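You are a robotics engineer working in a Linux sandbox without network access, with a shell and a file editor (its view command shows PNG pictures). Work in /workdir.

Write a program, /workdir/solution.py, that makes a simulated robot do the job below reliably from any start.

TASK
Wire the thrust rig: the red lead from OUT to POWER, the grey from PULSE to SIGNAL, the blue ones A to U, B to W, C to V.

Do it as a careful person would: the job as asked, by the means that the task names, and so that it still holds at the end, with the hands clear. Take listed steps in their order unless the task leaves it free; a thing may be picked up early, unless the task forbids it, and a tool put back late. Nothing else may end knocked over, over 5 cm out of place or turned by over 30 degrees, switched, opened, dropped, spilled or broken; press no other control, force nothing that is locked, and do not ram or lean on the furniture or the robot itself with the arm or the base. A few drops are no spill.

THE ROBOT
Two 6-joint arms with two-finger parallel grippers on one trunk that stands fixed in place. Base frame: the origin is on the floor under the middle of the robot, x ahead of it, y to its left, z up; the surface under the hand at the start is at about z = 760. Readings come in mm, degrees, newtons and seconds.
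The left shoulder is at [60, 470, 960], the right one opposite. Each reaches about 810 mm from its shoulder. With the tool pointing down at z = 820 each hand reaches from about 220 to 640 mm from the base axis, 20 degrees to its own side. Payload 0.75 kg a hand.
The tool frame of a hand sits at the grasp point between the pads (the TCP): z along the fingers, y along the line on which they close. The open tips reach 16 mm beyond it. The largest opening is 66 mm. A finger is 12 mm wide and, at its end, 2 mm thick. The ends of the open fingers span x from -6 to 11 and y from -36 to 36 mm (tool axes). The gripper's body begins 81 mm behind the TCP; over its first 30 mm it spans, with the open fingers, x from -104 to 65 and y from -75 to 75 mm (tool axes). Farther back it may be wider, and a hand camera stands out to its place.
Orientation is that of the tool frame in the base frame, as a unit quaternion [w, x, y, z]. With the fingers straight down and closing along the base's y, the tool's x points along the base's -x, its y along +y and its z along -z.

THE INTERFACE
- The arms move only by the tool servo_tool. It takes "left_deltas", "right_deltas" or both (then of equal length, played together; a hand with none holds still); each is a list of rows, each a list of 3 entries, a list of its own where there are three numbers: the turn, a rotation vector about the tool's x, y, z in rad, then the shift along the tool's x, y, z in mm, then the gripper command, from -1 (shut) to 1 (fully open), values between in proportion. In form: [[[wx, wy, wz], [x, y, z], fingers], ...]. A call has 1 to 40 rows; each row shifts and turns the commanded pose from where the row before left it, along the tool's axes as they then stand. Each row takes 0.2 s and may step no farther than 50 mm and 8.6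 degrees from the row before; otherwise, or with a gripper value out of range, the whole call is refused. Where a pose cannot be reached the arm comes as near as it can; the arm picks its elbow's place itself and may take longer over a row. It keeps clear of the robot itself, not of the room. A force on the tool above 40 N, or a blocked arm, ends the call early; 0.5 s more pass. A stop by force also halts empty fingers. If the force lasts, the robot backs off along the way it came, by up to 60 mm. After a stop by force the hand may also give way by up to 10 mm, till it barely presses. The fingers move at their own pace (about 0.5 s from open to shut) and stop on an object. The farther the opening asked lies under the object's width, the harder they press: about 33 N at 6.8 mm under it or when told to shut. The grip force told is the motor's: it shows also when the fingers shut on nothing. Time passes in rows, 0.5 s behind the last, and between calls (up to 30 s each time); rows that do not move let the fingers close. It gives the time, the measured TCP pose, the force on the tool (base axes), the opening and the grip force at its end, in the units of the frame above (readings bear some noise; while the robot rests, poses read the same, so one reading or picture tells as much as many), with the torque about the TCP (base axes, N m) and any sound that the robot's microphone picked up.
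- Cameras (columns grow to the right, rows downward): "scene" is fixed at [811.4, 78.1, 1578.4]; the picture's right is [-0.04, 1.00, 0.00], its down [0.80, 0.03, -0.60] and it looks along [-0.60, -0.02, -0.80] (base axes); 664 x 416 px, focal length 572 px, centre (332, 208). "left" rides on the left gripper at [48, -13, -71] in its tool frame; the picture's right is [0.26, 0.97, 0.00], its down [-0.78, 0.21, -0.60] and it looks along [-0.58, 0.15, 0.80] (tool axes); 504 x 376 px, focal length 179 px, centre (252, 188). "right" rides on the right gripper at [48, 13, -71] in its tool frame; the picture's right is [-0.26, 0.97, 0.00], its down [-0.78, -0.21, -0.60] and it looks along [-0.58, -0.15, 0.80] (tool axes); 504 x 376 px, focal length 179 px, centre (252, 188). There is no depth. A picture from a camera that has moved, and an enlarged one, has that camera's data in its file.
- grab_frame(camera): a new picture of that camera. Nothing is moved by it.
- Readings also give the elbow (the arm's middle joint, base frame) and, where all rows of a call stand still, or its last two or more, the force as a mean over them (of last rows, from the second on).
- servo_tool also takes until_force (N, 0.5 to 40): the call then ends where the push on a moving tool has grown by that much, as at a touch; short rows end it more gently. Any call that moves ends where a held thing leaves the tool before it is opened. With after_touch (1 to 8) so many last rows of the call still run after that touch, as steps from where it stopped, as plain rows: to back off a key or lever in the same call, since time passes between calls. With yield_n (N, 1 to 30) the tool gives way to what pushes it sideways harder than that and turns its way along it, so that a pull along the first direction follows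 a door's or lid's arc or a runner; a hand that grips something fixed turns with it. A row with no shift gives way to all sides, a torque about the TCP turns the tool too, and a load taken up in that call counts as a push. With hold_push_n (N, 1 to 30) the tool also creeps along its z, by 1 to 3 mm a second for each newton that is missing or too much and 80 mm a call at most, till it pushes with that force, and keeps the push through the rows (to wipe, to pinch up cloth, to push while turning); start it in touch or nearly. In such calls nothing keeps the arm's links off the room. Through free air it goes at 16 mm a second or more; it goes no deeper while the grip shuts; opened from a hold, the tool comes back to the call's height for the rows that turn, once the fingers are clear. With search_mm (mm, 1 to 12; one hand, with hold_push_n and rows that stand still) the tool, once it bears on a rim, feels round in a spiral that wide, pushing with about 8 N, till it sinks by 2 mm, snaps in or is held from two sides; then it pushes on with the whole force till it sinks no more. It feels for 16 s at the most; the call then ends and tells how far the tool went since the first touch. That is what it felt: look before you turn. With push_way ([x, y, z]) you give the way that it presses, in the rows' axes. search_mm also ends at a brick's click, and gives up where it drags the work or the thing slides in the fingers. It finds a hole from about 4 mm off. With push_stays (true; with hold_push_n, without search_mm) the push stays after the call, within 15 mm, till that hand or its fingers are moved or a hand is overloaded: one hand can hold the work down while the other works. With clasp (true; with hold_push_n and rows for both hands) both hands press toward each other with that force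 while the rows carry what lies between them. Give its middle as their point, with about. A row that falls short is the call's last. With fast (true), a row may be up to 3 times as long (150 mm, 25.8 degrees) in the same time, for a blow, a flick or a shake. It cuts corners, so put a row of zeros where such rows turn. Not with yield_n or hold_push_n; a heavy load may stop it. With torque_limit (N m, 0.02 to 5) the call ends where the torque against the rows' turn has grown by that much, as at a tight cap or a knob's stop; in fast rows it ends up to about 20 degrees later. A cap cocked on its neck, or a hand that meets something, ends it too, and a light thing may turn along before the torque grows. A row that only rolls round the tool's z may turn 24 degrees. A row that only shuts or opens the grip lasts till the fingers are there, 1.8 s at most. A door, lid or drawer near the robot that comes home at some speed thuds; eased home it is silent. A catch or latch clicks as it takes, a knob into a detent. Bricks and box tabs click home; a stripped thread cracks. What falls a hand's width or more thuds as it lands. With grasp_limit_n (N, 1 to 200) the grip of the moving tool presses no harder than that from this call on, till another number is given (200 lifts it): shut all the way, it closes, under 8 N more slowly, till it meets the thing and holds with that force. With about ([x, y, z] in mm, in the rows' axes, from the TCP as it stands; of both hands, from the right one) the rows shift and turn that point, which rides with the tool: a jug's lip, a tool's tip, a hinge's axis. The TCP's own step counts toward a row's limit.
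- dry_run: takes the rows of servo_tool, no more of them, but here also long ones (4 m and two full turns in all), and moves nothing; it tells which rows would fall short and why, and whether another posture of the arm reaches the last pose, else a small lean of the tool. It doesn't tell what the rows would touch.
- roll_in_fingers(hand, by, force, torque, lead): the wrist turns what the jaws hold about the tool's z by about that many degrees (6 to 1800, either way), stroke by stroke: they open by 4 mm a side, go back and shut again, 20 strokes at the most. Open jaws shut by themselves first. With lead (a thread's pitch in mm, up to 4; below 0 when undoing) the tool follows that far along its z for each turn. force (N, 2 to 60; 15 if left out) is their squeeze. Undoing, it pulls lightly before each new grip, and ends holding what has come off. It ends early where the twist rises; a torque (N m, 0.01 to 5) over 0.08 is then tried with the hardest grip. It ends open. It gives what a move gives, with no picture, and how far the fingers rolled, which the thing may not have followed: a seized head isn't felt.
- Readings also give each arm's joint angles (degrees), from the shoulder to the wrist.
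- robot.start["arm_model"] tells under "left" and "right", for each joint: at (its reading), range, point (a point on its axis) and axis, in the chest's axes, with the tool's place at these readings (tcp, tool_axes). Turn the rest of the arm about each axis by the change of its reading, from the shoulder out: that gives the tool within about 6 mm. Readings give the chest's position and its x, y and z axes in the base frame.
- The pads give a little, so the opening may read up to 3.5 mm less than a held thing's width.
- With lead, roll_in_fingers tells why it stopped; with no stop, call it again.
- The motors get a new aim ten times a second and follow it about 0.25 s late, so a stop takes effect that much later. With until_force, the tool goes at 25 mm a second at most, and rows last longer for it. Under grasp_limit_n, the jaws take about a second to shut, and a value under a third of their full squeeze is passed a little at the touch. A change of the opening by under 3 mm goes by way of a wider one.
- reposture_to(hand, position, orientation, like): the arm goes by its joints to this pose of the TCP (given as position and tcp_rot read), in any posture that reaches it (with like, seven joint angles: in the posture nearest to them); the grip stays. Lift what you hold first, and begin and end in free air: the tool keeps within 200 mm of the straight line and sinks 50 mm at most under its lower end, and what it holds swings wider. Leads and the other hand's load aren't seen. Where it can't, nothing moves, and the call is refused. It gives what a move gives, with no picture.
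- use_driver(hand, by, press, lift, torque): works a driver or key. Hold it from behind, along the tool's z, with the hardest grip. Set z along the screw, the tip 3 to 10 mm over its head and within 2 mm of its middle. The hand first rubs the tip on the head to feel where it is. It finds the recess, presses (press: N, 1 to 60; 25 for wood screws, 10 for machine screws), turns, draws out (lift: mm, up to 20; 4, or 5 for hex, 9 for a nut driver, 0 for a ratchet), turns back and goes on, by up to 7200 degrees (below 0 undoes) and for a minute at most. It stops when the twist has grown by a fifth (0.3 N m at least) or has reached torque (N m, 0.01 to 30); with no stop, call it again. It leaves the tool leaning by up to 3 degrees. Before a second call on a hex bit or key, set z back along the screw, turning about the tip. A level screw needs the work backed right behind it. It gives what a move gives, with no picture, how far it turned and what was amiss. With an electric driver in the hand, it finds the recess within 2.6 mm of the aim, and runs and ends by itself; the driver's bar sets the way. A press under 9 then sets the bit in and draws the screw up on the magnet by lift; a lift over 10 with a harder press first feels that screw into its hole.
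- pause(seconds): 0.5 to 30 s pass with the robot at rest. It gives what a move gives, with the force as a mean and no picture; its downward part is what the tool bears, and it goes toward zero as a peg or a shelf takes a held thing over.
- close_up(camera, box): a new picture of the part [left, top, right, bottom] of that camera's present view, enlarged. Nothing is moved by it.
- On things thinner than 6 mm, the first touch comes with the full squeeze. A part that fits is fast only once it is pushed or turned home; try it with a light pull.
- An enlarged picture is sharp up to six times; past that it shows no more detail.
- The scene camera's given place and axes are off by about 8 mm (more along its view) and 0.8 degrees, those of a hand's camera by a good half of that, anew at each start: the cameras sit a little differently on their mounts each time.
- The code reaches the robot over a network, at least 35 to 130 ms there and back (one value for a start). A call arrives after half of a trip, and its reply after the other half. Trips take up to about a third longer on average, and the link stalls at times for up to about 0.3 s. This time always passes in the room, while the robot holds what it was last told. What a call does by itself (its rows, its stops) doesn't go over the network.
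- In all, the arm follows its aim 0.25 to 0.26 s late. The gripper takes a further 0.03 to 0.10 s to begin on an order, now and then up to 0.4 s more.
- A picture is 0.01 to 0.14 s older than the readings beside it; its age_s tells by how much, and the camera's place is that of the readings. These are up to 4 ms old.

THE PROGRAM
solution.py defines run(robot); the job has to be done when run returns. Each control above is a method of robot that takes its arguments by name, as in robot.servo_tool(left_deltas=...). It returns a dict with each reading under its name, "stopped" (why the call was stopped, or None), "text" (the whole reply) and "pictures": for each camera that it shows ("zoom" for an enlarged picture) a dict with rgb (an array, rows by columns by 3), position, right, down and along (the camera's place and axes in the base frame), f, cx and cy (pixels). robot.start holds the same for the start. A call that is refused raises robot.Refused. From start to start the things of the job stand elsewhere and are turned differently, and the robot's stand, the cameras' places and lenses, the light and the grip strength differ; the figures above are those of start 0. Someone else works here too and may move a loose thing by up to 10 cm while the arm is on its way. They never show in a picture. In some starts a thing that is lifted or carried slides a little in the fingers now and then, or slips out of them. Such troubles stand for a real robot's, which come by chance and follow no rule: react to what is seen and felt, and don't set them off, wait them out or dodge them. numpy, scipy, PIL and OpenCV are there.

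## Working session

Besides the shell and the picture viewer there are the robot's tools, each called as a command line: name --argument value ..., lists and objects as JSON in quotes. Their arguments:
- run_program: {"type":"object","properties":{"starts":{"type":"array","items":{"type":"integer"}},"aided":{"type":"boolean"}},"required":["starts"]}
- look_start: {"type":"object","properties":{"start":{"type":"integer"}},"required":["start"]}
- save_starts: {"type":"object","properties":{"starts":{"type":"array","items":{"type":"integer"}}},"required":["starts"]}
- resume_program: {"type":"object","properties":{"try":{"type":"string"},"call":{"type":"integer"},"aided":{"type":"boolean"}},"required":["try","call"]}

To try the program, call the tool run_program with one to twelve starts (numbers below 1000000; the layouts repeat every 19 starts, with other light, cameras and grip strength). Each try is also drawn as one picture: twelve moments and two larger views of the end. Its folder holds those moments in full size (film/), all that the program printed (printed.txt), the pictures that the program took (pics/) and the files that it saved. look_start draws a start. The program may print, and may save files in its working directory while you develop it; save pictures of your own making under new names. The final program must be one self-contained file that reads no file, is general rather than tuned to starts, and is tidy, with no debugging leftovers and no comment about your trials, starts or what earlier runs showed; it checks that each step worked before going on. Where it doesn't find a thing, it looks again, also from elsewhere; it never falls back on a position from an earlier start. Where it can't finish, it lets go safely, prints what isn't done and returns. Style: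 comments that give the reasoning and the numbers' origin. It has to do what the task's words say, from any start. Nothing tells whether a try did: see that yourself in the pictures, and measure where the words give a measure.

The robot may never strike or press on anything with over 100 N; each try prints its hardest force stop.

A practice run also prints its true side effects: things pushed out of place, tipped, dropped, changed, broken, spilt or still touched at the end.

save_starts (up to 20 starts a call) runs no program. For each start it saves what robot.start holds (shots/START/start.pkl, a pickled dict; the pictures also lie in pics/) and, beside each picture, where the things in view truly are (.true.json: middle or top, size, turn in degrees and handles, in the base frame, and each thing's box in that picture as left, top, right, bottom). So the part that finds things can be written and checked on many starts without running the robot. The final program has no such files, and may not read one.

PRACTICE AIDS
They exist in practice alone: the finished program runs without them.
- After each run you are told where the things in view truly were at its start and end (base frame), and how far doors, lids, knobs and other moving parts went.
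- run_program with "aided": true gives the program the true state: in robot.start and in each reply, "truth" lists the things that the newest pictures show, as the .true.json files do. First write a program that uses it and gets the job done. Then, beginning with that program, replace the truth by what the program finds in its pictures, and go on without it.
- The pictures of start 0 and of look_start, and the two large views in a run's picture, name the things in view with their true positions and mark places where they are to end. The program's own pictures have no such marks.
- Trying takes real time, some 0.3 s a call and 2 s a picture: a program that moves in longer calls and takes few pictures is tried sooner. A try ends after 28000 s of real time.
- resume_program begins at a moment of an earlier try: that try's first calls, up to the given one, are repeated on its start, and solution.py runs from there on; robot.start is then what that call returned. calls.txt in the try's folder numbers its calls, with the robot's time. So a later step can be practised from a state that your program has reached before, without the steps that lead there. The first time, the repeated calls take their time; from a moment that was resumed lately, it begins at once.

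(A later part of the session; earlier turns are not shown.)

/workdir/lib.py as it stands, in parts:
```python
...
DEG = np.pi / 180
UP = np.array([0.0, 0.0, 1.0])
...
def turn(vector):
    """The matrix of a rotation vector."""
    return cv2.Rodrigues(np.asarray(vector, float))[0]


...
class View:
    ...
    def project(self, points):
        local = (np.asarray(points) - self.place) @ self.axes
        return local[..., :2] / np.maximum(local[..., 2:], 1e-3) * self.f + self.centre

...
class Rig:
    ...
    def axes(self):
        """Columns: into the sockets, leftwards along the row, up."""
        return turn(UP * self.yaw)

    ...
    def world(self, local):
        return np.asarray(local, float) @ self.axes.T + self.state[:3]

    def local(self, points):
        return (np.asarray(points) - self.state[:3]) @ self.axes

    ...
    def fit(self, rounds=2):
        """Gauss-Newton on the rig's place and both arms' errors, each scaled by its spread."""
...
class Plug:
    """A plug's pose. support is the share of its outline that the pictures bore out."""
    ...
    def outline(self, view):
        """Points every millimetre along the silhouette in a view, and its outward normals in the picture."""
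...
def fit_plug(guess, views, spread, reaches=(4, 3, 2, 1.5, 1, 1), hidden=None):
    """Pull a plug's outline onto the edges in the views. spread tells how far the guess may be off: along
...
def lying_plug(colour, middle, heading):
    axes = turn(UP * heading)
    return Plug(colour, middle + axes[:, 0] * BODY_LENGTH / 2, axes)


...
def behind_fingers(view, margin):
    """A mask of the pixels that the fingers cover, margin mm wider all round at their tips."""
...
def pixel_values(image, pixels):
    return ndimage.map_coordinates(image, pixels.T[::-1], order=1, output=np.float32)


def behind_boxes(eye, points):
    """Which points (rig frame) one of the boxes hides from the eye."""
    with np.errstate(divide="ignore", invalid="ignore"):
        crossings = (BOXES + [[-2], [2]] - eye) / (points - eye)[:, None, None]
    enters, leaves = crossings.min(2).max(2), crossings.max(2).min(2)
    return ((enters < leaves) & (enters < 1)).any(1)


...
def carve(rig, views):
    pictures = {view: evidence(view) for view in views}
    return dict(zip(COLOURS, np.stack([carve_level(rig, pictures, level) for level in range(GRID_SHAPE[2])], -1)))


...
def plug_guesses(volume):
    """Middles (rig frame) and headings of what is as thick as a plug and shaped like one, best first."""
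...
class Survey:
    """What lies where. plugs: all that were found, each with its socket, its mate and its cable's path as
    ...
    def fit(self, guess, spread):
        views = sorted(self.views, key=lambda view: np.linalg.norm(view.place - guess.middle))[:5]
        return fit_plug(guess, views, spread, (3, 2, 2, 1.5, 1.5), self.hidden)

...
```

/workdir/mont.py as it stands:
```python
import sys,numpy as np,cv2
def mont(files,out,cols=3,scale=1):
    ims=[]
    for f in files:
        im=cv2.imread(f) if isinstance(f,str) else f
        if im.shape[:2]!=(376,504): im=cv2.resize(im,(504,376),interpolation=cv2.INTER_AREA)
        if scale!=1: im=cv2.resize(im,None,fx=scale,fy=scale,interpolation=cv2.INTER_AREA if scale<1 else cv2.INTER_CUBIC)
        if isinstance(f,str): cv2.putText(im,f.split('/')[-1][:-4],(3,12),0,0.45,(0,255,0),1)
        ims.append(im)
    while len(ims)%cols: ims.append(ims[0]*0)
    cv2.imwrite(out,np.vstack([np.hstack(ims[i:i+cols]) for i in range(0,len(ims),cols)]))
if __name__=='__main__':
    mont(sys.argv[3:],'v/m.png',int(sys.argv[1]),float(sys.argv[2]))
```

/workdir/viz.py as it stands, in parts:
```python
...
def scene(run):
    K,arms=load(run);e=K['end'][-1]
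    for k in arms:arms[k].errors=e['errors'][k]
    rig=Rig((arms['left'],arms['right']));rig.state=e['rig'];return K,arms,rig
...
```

View /workdir/v/m.png

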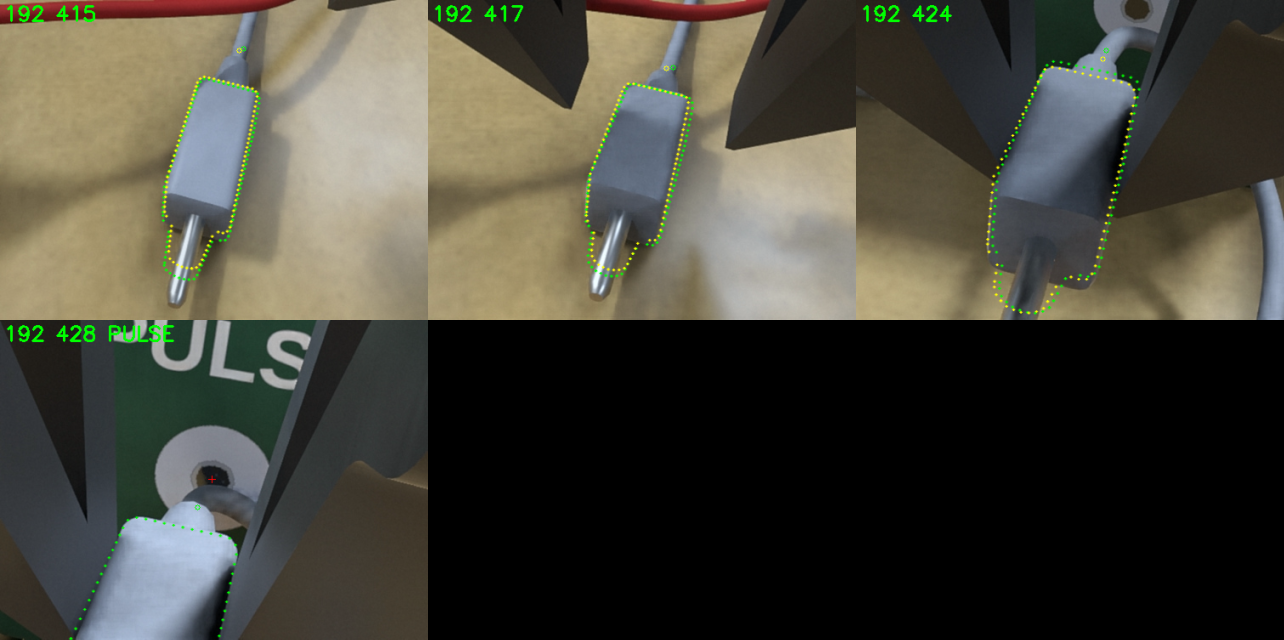

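```bash
cd /workdir && cat > fl.py <<'E'
"""fl.py glob: close-up supports, as found and end for end"""
import sys
from viz import *
for run in sorted(sum([glob.glob('runs/'+g) for g in sys.argv[1:]],[])):
    try: K,arms,rig=scene(run)
    except Exception as e: print(run,e); continue
    H=[h for h in K.get('hover',[]) if 'g' in h]
    out=[]
    for k,h in enumerate(H):
        if k and H[k-1]['call']==h['call']-2 : continue
        v,g=h['v'],h['g']
        m=behind_fingers(v,1.5);hid=lambda view,p:pixel_values(m,view.project(p))>0
        a=fit_plug(g,[v],[3,3,1,3,3,8],hidden=hid)
        ax=a.axes*[-1,-1,1]
        b=fit_plug(Plug(g.colour,a.middle+ax[:,0]*12.5,ax),[v],[3,3,1,3,3,8],hidden=hid)
        if g.colour=='grey' or b.support>a.support-0.05: out.append('%s%d %.2f/%.2f%s'%(g.colour[0],h['call'],a.support,b.support,'!'*(b.support>a.support)))
    print(run[5:],' '.join(out),flush=True)
E
ls runs | tr '\n' ' '; time python3 fl.py '031*' '030*'
```

```text
002_start7 003_start7 004_start16 004_start7 005_start7 006_start7 007_start0 007_start14 007_start7 008_start10 008_start13 008_start14 008_start3 008_start6 008_start8 009_start7 010_start1 011_start0 011_start1 011_start2 011_start3 011_start4 011_start5 011_start6 011_start7 011_start8 011_start9 012_start0 012_start1 012_start16 012_start7 013_start12 013_start18 013_start5 014_start13 014_start14 014_start18 014_start3 014_start6 014_start9 015_start19 015_start20 015_start21 015_start22 015_start23 015_start24 015_start25 015_start26 016_start19 017_start27 017_start28 017_start29 017_start30 017_start31 017_start32 017_start33 017_start34 017_start35 017_start36 018_start37 018_start38 018_start39 018_start40 018_start41 018_start42 018_start43 018_start44 018_start45 018_start46 018_start47 018_start48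 019_start39 019_start40 019_start47 020_start32 020_start39 020_start40 020_start46 020_start47 021_start49 021_start50 021_start51 021_start52 021_start53 021_start54 021_start55 021_start56 021_start57 021_start58 021_start59 021_start60 023_start61 023_start62 023_start63 023_start64 023_start65 023_start66 023_start67 023_start68 023_start69 023_start70 023_start71 023_start72 024_start73 024_start74 024_start75 024_start76 024_start77 024_start78 024_start79 024_start80 024_start81 024_start82 024_start83 024_start84 025_start85 025_start86 025_start87 025_start88 025_start89 025_start90 025_start91 025_start92 025_start93 025_start94 025_start95 025_start96 026_start88 027_start88 028_start100 028_start101 028_start102 028_start103 028_start104 028_start105 028_start106 028_start107 028_start108 028_start97 028_start98 028_start99 029_start97 030_start116 030_start119 030_start120 030_start122 030_start123 030_start125 030_start126 030_start127 030_start128 030_start135 030_start154 030_start173 031_start192 031_start194 031_start196 031_start197 031_start198 031_start200 031_start201 031_start202 031_start203 031_start208 031_start211 031_start221 n017_start27 n017_start28 n017_start29 n017_start30 n017_start31 n017_start32 n017_start33 n017_start34 n017_start35 n017_start36 030_start116 g370 0.94/0.76 g420 0.94/0.77
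030_start119 g366 0.97/0.78 g416 0.93/0.73
030_start120 g330 0.95/0.75 g379 0.96/0.77
030_start122 g293 0.91/0.79 g344 0.88/0.75
030_start123 g366 0.92/0.75 g416 0.96/0.74
030_start125 g365 0.96/0.78 g415 0.92/0.76
030_start126 g329 0.91/0.73 g379 0.91/0.77 b821 0.75/0.73
030_start127 g405 0.92/0.72 g455 0.94/0.75
030_start128 g517 0.91/0.77 g567 0.98/0.76
030_start135 g332 0.91/0.73 g382 0.83/0.66
030_start154 g332 0.93/0.73 g395 0.92/0.70 g759 0.82/0.68
030_start173 g329 0.92/0.77 g379 0.94/0.72
031_start192 g365 0.93/0.77 g415 0.50/0.61! g503 0.39/0.38 g539 0.72/0.55 g691 0.51/0.52! g747 0.37/0.29 g783 0.81/0.72
031_start194 g405 0.93/0.79 g469 0.92/0.71
031_start196 g364 0.90/0.74 g499 0.76/0.56 g585 0.86/0.73 g623 0.83/0.70 g661 0.94/0.73
031_start197 g367 0.95/0.73 g419 0.92/0.73
031_start198 g331 0.90/0.77 g380 0.89/0.75
031_start200 g403 0.68/0.57 g454 0.96/0.75
031_start201 g367 0.94/0.74 g418 0.99/0.75
031_start202 g366 0.95/0.73 g417 0.92/0.72
031_start203 g555 0.95/0.76 g607 0.92/0.76
031_start208 g367 0.92/0.76 g418 0.87/0.71
031_start211 g368 0.93/0.77 g419 0.88/0.77
031_start221 g367 0.95/0.78 g417 0.97/0.80
real	0m28.755s
user	0m26.838s
sys	0m1.783s
```

```bash
cd /workdir && grep -h "^0" runs/031_start192/log.txt | sed -n '/ SEATED SIGNAL/,$p' | sed 's/rOUT.*rPOWER([^)]*)//' | cut -c1-200; python3 sv.py y=450,-50 031_start192 413 501 689 745
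```

```text
0 [385 537s] SEATED SIGNAL 0
0 [413 556s] SURVEY m70 rss381  gSIGNAL(-12,41,35.2|-1 s0.52 L310/0) g(-87,260,6.5|-116 s0.54 L0/0) b(-141,-60,6.5|102 s0.77 L312/28) b(-100,-287,6.5|91 s0.76 L312/22) b(-23,-301,6.5|87 s0.76 L312/24)
0 [413 556s] PLUG PULSE [-87.36 260.44] cost 0.48 left pitch 20 open 26 pad [-13.  -2.] lean 0 roll 0
0 [420 580s] width 12.10
0 [436 607s] REGRIP PULSE
0 [444 620s] REGRIP PULSE
0 [468 654s] REGRIP PULSE
0 [473 662s] TROUBLE the plug has slipped from the fingers
0 [501 681s] SURVEY m72 rss383  gSIGNAL(-13,41,35.4|-1 s0.60 L285/319) g(-16,160,6.5|-38 s0.31 L8/319) b(-23,-300,6.5|87 s0.79 L313/26) b(-141,-60,6.5|102 s0.77 L312/27) b(-173,-280,6.5|88 s0.76 L312/
0 [501 681s] HARD PULSE [-16.26 160.45 -28.5 ] 14.87 15.59 inf [-17.28 159.95 -26.22] [-80.49 188.98 -25.22]
0 [501 681s] PLUG PULSE [-16.26 160.45] cost 14.87 left pitch 29 open 20 pad [-13.    2.5] lean 23 roll 0
0 [508 704s] width 14.10
0 [512 708s] TROUBLE the fingers closed to 14.1 mm, which is not a plug held squarely
0 [537 724s] SURVEY m80 rss386  gSIGNAL(-14,41,35.3|0 s0.63 L289/0) g(-23,165,6.5|139 s0.47 L10/0) b(-23,-300,6.5|87 s0.80 L312/22) b(-100,-287,6.5|91 s0.73 L312/26) b(-84,-51,6.5|109 s0.71 L312/22) b
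0 [537 724s] HARD PULSE [-23.29 165.76 -28.5 ] inf 11.33 inf [-23.57 164.66 -26.22] [-100.95  190.62  -25.22]
0 [544 744s] width 12.80
0 [575 780s] SURVEY m69 rss402  gSIGNAL(-12,41,36.1|-1 s0.53 L254/0) b(-141,-60,6.5|102 s0.81 L312/23) b(-23,-301,6.5|87 s0.81 L313/27) b(-100,-286,6.5|92 s0.78 L312/25) b(-84,-51,6.5|110 s0.76 L312/2
0 [575 780s] TROUBLE a grey plug is not to be seen
0 [600 804s] SURVEY m72 rss402  gSIGNAL(-14,41,35.8|-1 s0.60 L250/0) b(-23,-301,6.5|87 s0.84 L312/25) b(-100,-287,6.5|91 s0.80 L312/25) b(-141,-60,6.5|102 s0.77 L312/26) b(-173,-280,6.5|89 s0.75 L312/
0 [600 804s] TROUBLE it is not clear which plug is meant for PULSE
0 [625 826s] SURVEY m74 rss402  gSIGNAL(-14,41,35.3|-1 s0.61 L252/0) b(-23,-300,6.5|87 s0.81 L312/23) b(-100,-287,6.5|91 s0.77 L312/27) b(-84,-51,6.5|109 s0.73 L312/31) b(-173,-280,6.5|89 s0.72 L312/2
0 [625 826s] PUSH OUT -1.46 left -7
0 [632 843s] width 12.10
0 [664 869s] SURVEY m70 rss402  gSIGNAL(-12,41,36.0|-1 s0.56 L256/0) b(-23,-301,6.5|87 s0.79 L313/27) b(-141,-60,6.5|102 s0.78 L312/25) b(-100,-286,6.5|92 s0.77 L312/30) b(-84,-51,6.5|110 s0.73 L312/2
0 [664 869s] TROUBLE a grey plug is not to be seen
0 [689 891s] SURVEY m71 rss402  gSIGNAL(-13,41,34.8|0 s0.56 L256/0) g(-103,174,9.0|-98 s0.30 L10/0) b(-23,-300,6.5|88 s0.80 L313/25) b(-100,-287,6.5|92 s0.78 L312/27) b(-141,-60,6.5|102 s0.75 L312/24)
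0 [689 891s] PLUG PULSE [-103.38  174.1 ] cost 0.10 left pitch 20 open 26 pad [-13.  -2.] lean -7 roll 0
0 [696 911s] width 12.10
0 [712 938s] REGRIP PULSE
0 [717 945s] TROUBLE the plug has slipped from the fingers
0 [745 964s] SURVEY m73 rss402  gPULSE(-12,155,35.0|0 s0.00 L282/108) gSIGNAL(-14,41,35.4|-1 s0.59 L282/108) b(-23,-300,6.5|87 s0.85 L312/21) b(-141,-60,6.5|102 s0.73 L312/24) b(-100,-287,6.5|91 s0.72
0 [745 964s] PUSH PULSE -0.00 left 0
0 [752 980s] width 0.00
0 [756 985s] TROUBLE the fingers closed to 0.0 mm, which is not a plug held squarely
0 [781 1000s] SURVEY m70 rss402  gSIGNAL(-12,41,35.7|-1 s0.56 L291/0) g(-20,160,8.2|115 s0.70 L0/0) b(-141,-60,6.5|102 s0.79 L312/30) b(-84,-52,6.5|110 s0.73 L312/30) b(-100,-287,6.5|91 s0.71 L312/23)
0 [781 1000s] LOST PULSE
0 [781 1000s] HARD PULSE [-20.66 160.3  -26.8 ] inf 35.27 inf [-22.74 163.26 -24.47] [-88.76 193.39 -25.17]
0 [788 1022s] width 12.10
0 [794 1039s] GIVEN UP [('PULSE', 'SIGNAL')]
0 [819 1055s] SURVEY m67 rss402  gSIGNAL(-12,41,36.0|-1 s0.55 L284/0) g(-89,176,6.5|-67 s0.30 L13/0) b(-100,-287,6.5|91 s0.75 L312/23) b(-23,-301,6.5|87 s0.75 L311/23) b(-141,-60,6.5|102 s0.75 L312/32
0 [819 1055s] PLUG A [-141.32  -60.41] cost 0.60 right pitch 20 open 26 pad [-9. -2.] lean 0 roll 21
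0 [826 1078s] width 12.10
0 [842 1112s] SEATED A 0
0 [870 1132s] SURVEY m70 rss403  gSIGNAL(-12,41,35.2|0 s0.53 L291/0) g(-89,176,6.2|-68 s0.31 L9/0) bA(-14,0,36.3|1 s0.56 L311/29) b(-23,-301,6.5|87 s0.81 L313/26) b(-43,-47,6.5|-3 s0.81 L311/29) b(-10
0 [870 1132s] PLUG U [-43.15 -47.27] cost 0.00 right pitch 20 open 26 pad [-13.  -2.] lean 0 roll 0
0 [877 1153s] width 12.10
0 [893 1183s] SEATED U 0
0 [921 1202s] SURVEY m69 rss406  gSIGNAL(-12,41,35.0|0 s0.55 L291/0) g(-89,176,6.5|-68 s0.31 L11/0) bA(-13,0,35.5|0 s0.62 L312/19) bU(-14,-151,35.1|0 s0.80 L312/19) b(-23,-300,6.5|88 s0.80 L313/29) b(
0 [921 1202s] PLUG B [-173.57 -280.71] cost 0.00 right pitch 20 open 26 pad [-13.  -2.] lean 0 roll 7
0 [928 1226s] width 12.10
0 [943 1252s] SEATED B 0
0 [971 1271s] SURVEY m172 rss407  gSIGNAL(-12,41,36.0|0 s0.54 L278/0) g(-94,188,6.5|110 s0.52 L0/0) bA(-14,0,36.2|1 s0.62 L311/18) bB(-13,-42,36.0|0 s0.61 L313/25) bU(-14,-150,34.9|0 s0.77 L311/18) b(
0 [971 1271s] PLUG W [ -87.8  -246.33] cost 0.67 right pitch 20 open 26 pad [-9. -2.] lean 0 roll 0
0 [978 1291s] width 12.10
0 [993 1314s] SEATED W 0
0 [1021 1334s] SURVEY m287 rss409  gSIGNAL(-12,41,36.2|0 s0.55 L305/0) bA(-13,0,35.5|0 s0.64 L312/18) bB(-13,-42,35.9|0 s0.72 L313/17) bU(-14,-150,34.9|0 s0.76 L312/18) bW(-13,-239,35.6|0 s0.70 L313/1
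0 [1021 1334s] DUE C(-23,-300) 0.03
0 [1021 1334s] TOW C [ -58.67 -461.75] cost 0.00 right pitch 0
0 [1027 1357s] cable width 2.60
0 [1057 1381s] SURVEY m286 rss411  gSIGNAL(-13,41,34.9|-1 s0.58 L266/0) g(-93,188,6.5|106 s0.48 L0/0) bA(-14,0,36.1|1 s0.61 L311/17) bB(-13,-42,35.7|0 s0.63 L312/14) bU(-14,-151,34.8|0 s0.79 L311/17) 
0 [1057 1381s] PLUG C [-101.08 -316.  ] cost 0.00 right pitch 20 open 26 pad [-13.  -2.] lean 0 roll 0
0 [1064 1402s] width 12.10
0 [1078 1426s] SEATED C 0
0 [1106 1445s] SURVEY m120 rss414  gSIGNAL(-12,41,35.0|0 s0.58 L293/0) g(-93,188,6.5|110 s0.52 L0/0) bA(-14,0,36.1|1 s0.59 L312/20) bB(-13,-42,35.7|0 s0.70 L313/19) bC(-13,-84,36.0|0 s0.80 L312/20) bU
0 [1106 1445s] PLUG V [ -75.83 -286.42] cost 0.00 right pitch 20 open 26 pad [-13.  -2.] lean 0 roll 0
0 [1113 1468s] width 12.10
0 [1130 1502s] SEATED V 0
0 [1158 1521s] SURVEY m232 rss416  gSIGNAL(-12,41,36.1|-1 s0.52 L293/0) g(-89,176,6.5|-68 s0.31 L9/0) bA(-13,0,35.8|1 s0.62 L312/21) bB(-13,-42,35.6|0 s0.70 L313/23) bC(-13,-84,35.7|0 s0.76 L312/33) b
0 [1159 1536s] real 2896.71 cpu 294.20
```

View /workdir/v/m.png

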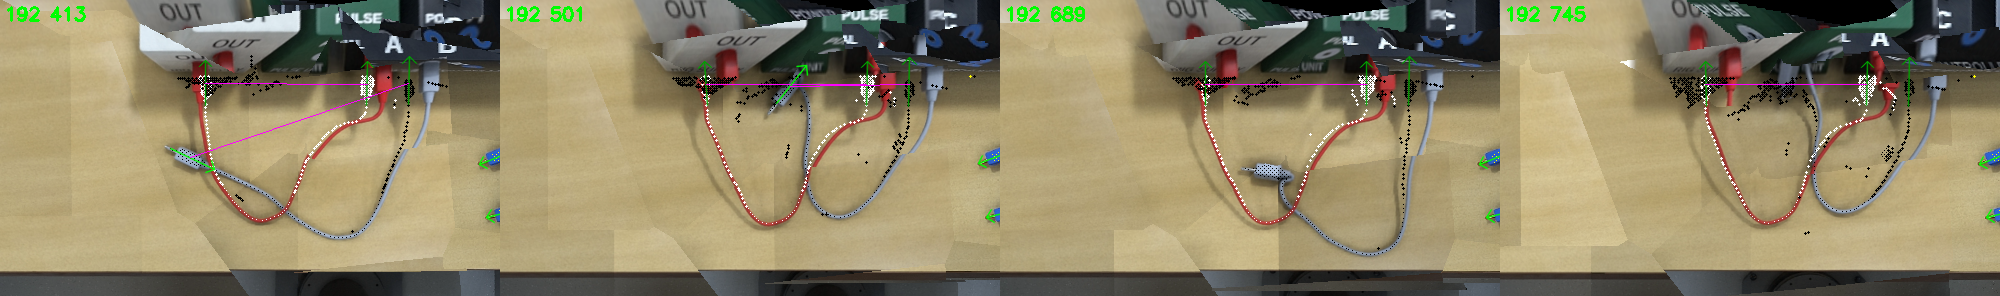

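```bash
cd /workdir && cat > fs.py <<'E'
import sys
from viz import *
run=sys.argv[1];K,arms,rig=scene('runs/'+run)
ims=[]
for h in K['survey']:
    if str(h['call']) not in sys.argv[2:]:continue
    S=Survey.__new__(Survey);S.rig,S.views=rig,h['views']
    masks={v:behind_fingers(v,2.0) for v in S.views}
    S.hidden=lambda view,points:((pixel_values(masks[view],view.project(points))>0)|behind_boxes(rig.local(view.place),rig.local(points)-[3,0,0]))
    vol=carve(rig,S.views)['grey']
    print('==',h['call'])
    for m,hd in plug_guesses(vol):
        if m[0]>-25 and m[2]>-15: continue
        print(' guess',m.round(),round(hd/DEG))
        best=None
        for fl in (0,1):
            o=[]
            for s in (-12,-6,0,6,12):
                g=lying_plug('grey',rig.world(m)+s*turn(UP*(hd+rig.yaw))[:,0],hd+rig.yaw+fl*np.pi)
                f=S.fit(g,[3,3,4,5,8,10]);o.append('%.2f(%d,%d,%d|%d)'%(f.support,*(rig.local(f.middle)+[0,0,35]),f.heading/DEG))
                if best is None or f.support>best.support:best=f
            print('   ',fl,' '.join(o))
        for v in sorted(S.views,key=lambda v:np.linalg.norm(v.place-best.middle))[:5]:
            c=v.project(best.middle);k=v.f/((best.middle-v.place)@v.axes[:,2]);z=5/k
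            M=np.array([[z,0,150-z*c[0]],[0,z,150-z*c[1]]]);im=cv2.warpAffine(v.rgb[...,::-1],M,(300,300),flags=cv2.INTER_CUBIC)
            for u in v.project(best.outline(v)[0])[::2]:cv2.circle(im,tuple((M@np.r_[u,1]).round().astype(int)),1,(0,255,0),-1)
            cv2.putText(im,str(h['call']),(4,20),0,.6,(0,255,0),2);ims.append(im)
mont(ims[:20],'v/m.png',5,.8)
E
python3 fs.py 031_start192 413 575 689 819
```

```text
== 413
 guess [-86. 262. -24.] 60
    0 0.21(-91,251,6|62) 0.32(-87,259,8|60) 0.36(-86,260,7|62) 0.20(-82,267,13|55) 0.20(-80,269,11|50)
    1 0.27(-90,252,13|-120) 0.29(-88,257,6|-120) 0.43(-86,261,13|-117) 0.27(-84,264,11|-118) 0.16(-79,270,13|-125)
== 575
 guess [-104.  170.  -28.] 260
    0 0.39(-101,182,7|-99) 0.30(-102,175,7|-98) 0.24(-103,170,7|-97) 0.20(-103,167,8|-98) 0.05(-105,157,7|-95)
    1 0.52(-101,182,7|81) 0.29(-102,177,6|77) 0.23(-103,172,7|79) 0.16(-103,167,8|81) 0.07(-104,157,8|87)
 guess [-100.  192.  -28.] 80
    0 0.43(-101,181,7|81) 0.52(-101,182,7|81) 0.28(-99,191,6|78) 0.19(-98,196,6|77) 0.10(-97,202,5|75)
    1 0.36(-101,181,7|-100) 0.38(-101,183,7|-99) 0.23(-99,190,5|-103) 0.16(-98,196,6|-102) 0.06(-96,205,4|-102)
== 689
 guess [-104.  174.  -24.] 260
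    0 0.46(-101,183,8|-99) 0.34(-102,179,8|-98) 0.30(-103,174,9|-98) 0.27(-103,169,8|-96) 0.14(-104,161,10|-95)
    1 0.56(-101,182,8|80) 0.40(-102,180,8|80) 0.30(-103,176,9|78) 0.23(-103,169,9|83) 0.10(-104,160,9|85)
 guess [-100.  196.  -28.] 80
    0 0.57(-101,182,8|80) 0.27(-100,191,7|79) 0.19(-99,195,8|78) 0.13(-98,200,8|80) 0.08(-97,208,10|78)
    1 0.47(-101,182,8|-98) 0.33(-100,187,7|-101) 0.19(-99,195,7|-102) 0.12(-98,198,6|-106) 0.14(-98,208,11|-99)
== 819
 guess [-90. 176. -28.] 290
    0 0.47(-94,188,7|-68) 0.32(-91,180,6|-69) 0.30(-89,176,6|-67) 0.22(-89,175,7|-67) 0.11(-83,164,7|-61)
    1 0.54(-94,188,7|110) 0.34(-92,183,7|108) 0.25(-90,177,7|110) 0.20(-88,174,7|111) 0.13(-84,164,8|114)
 guess [-96. 198. -28.] 110
    0 0.60(-93,188,6|109) 0.62(-94,188,6|109) 0.29(-97,197,6|109) 0.21(-98,201,6|109) 0.05(-101,207,5|115)
    1 0.45(-93,188,6|-72) 0.43(-93,188,6|-72) 0.27(-95,193,6|-73) 0.16(-99,202,6|-69) 0.12(-103,212,8|-70)
```

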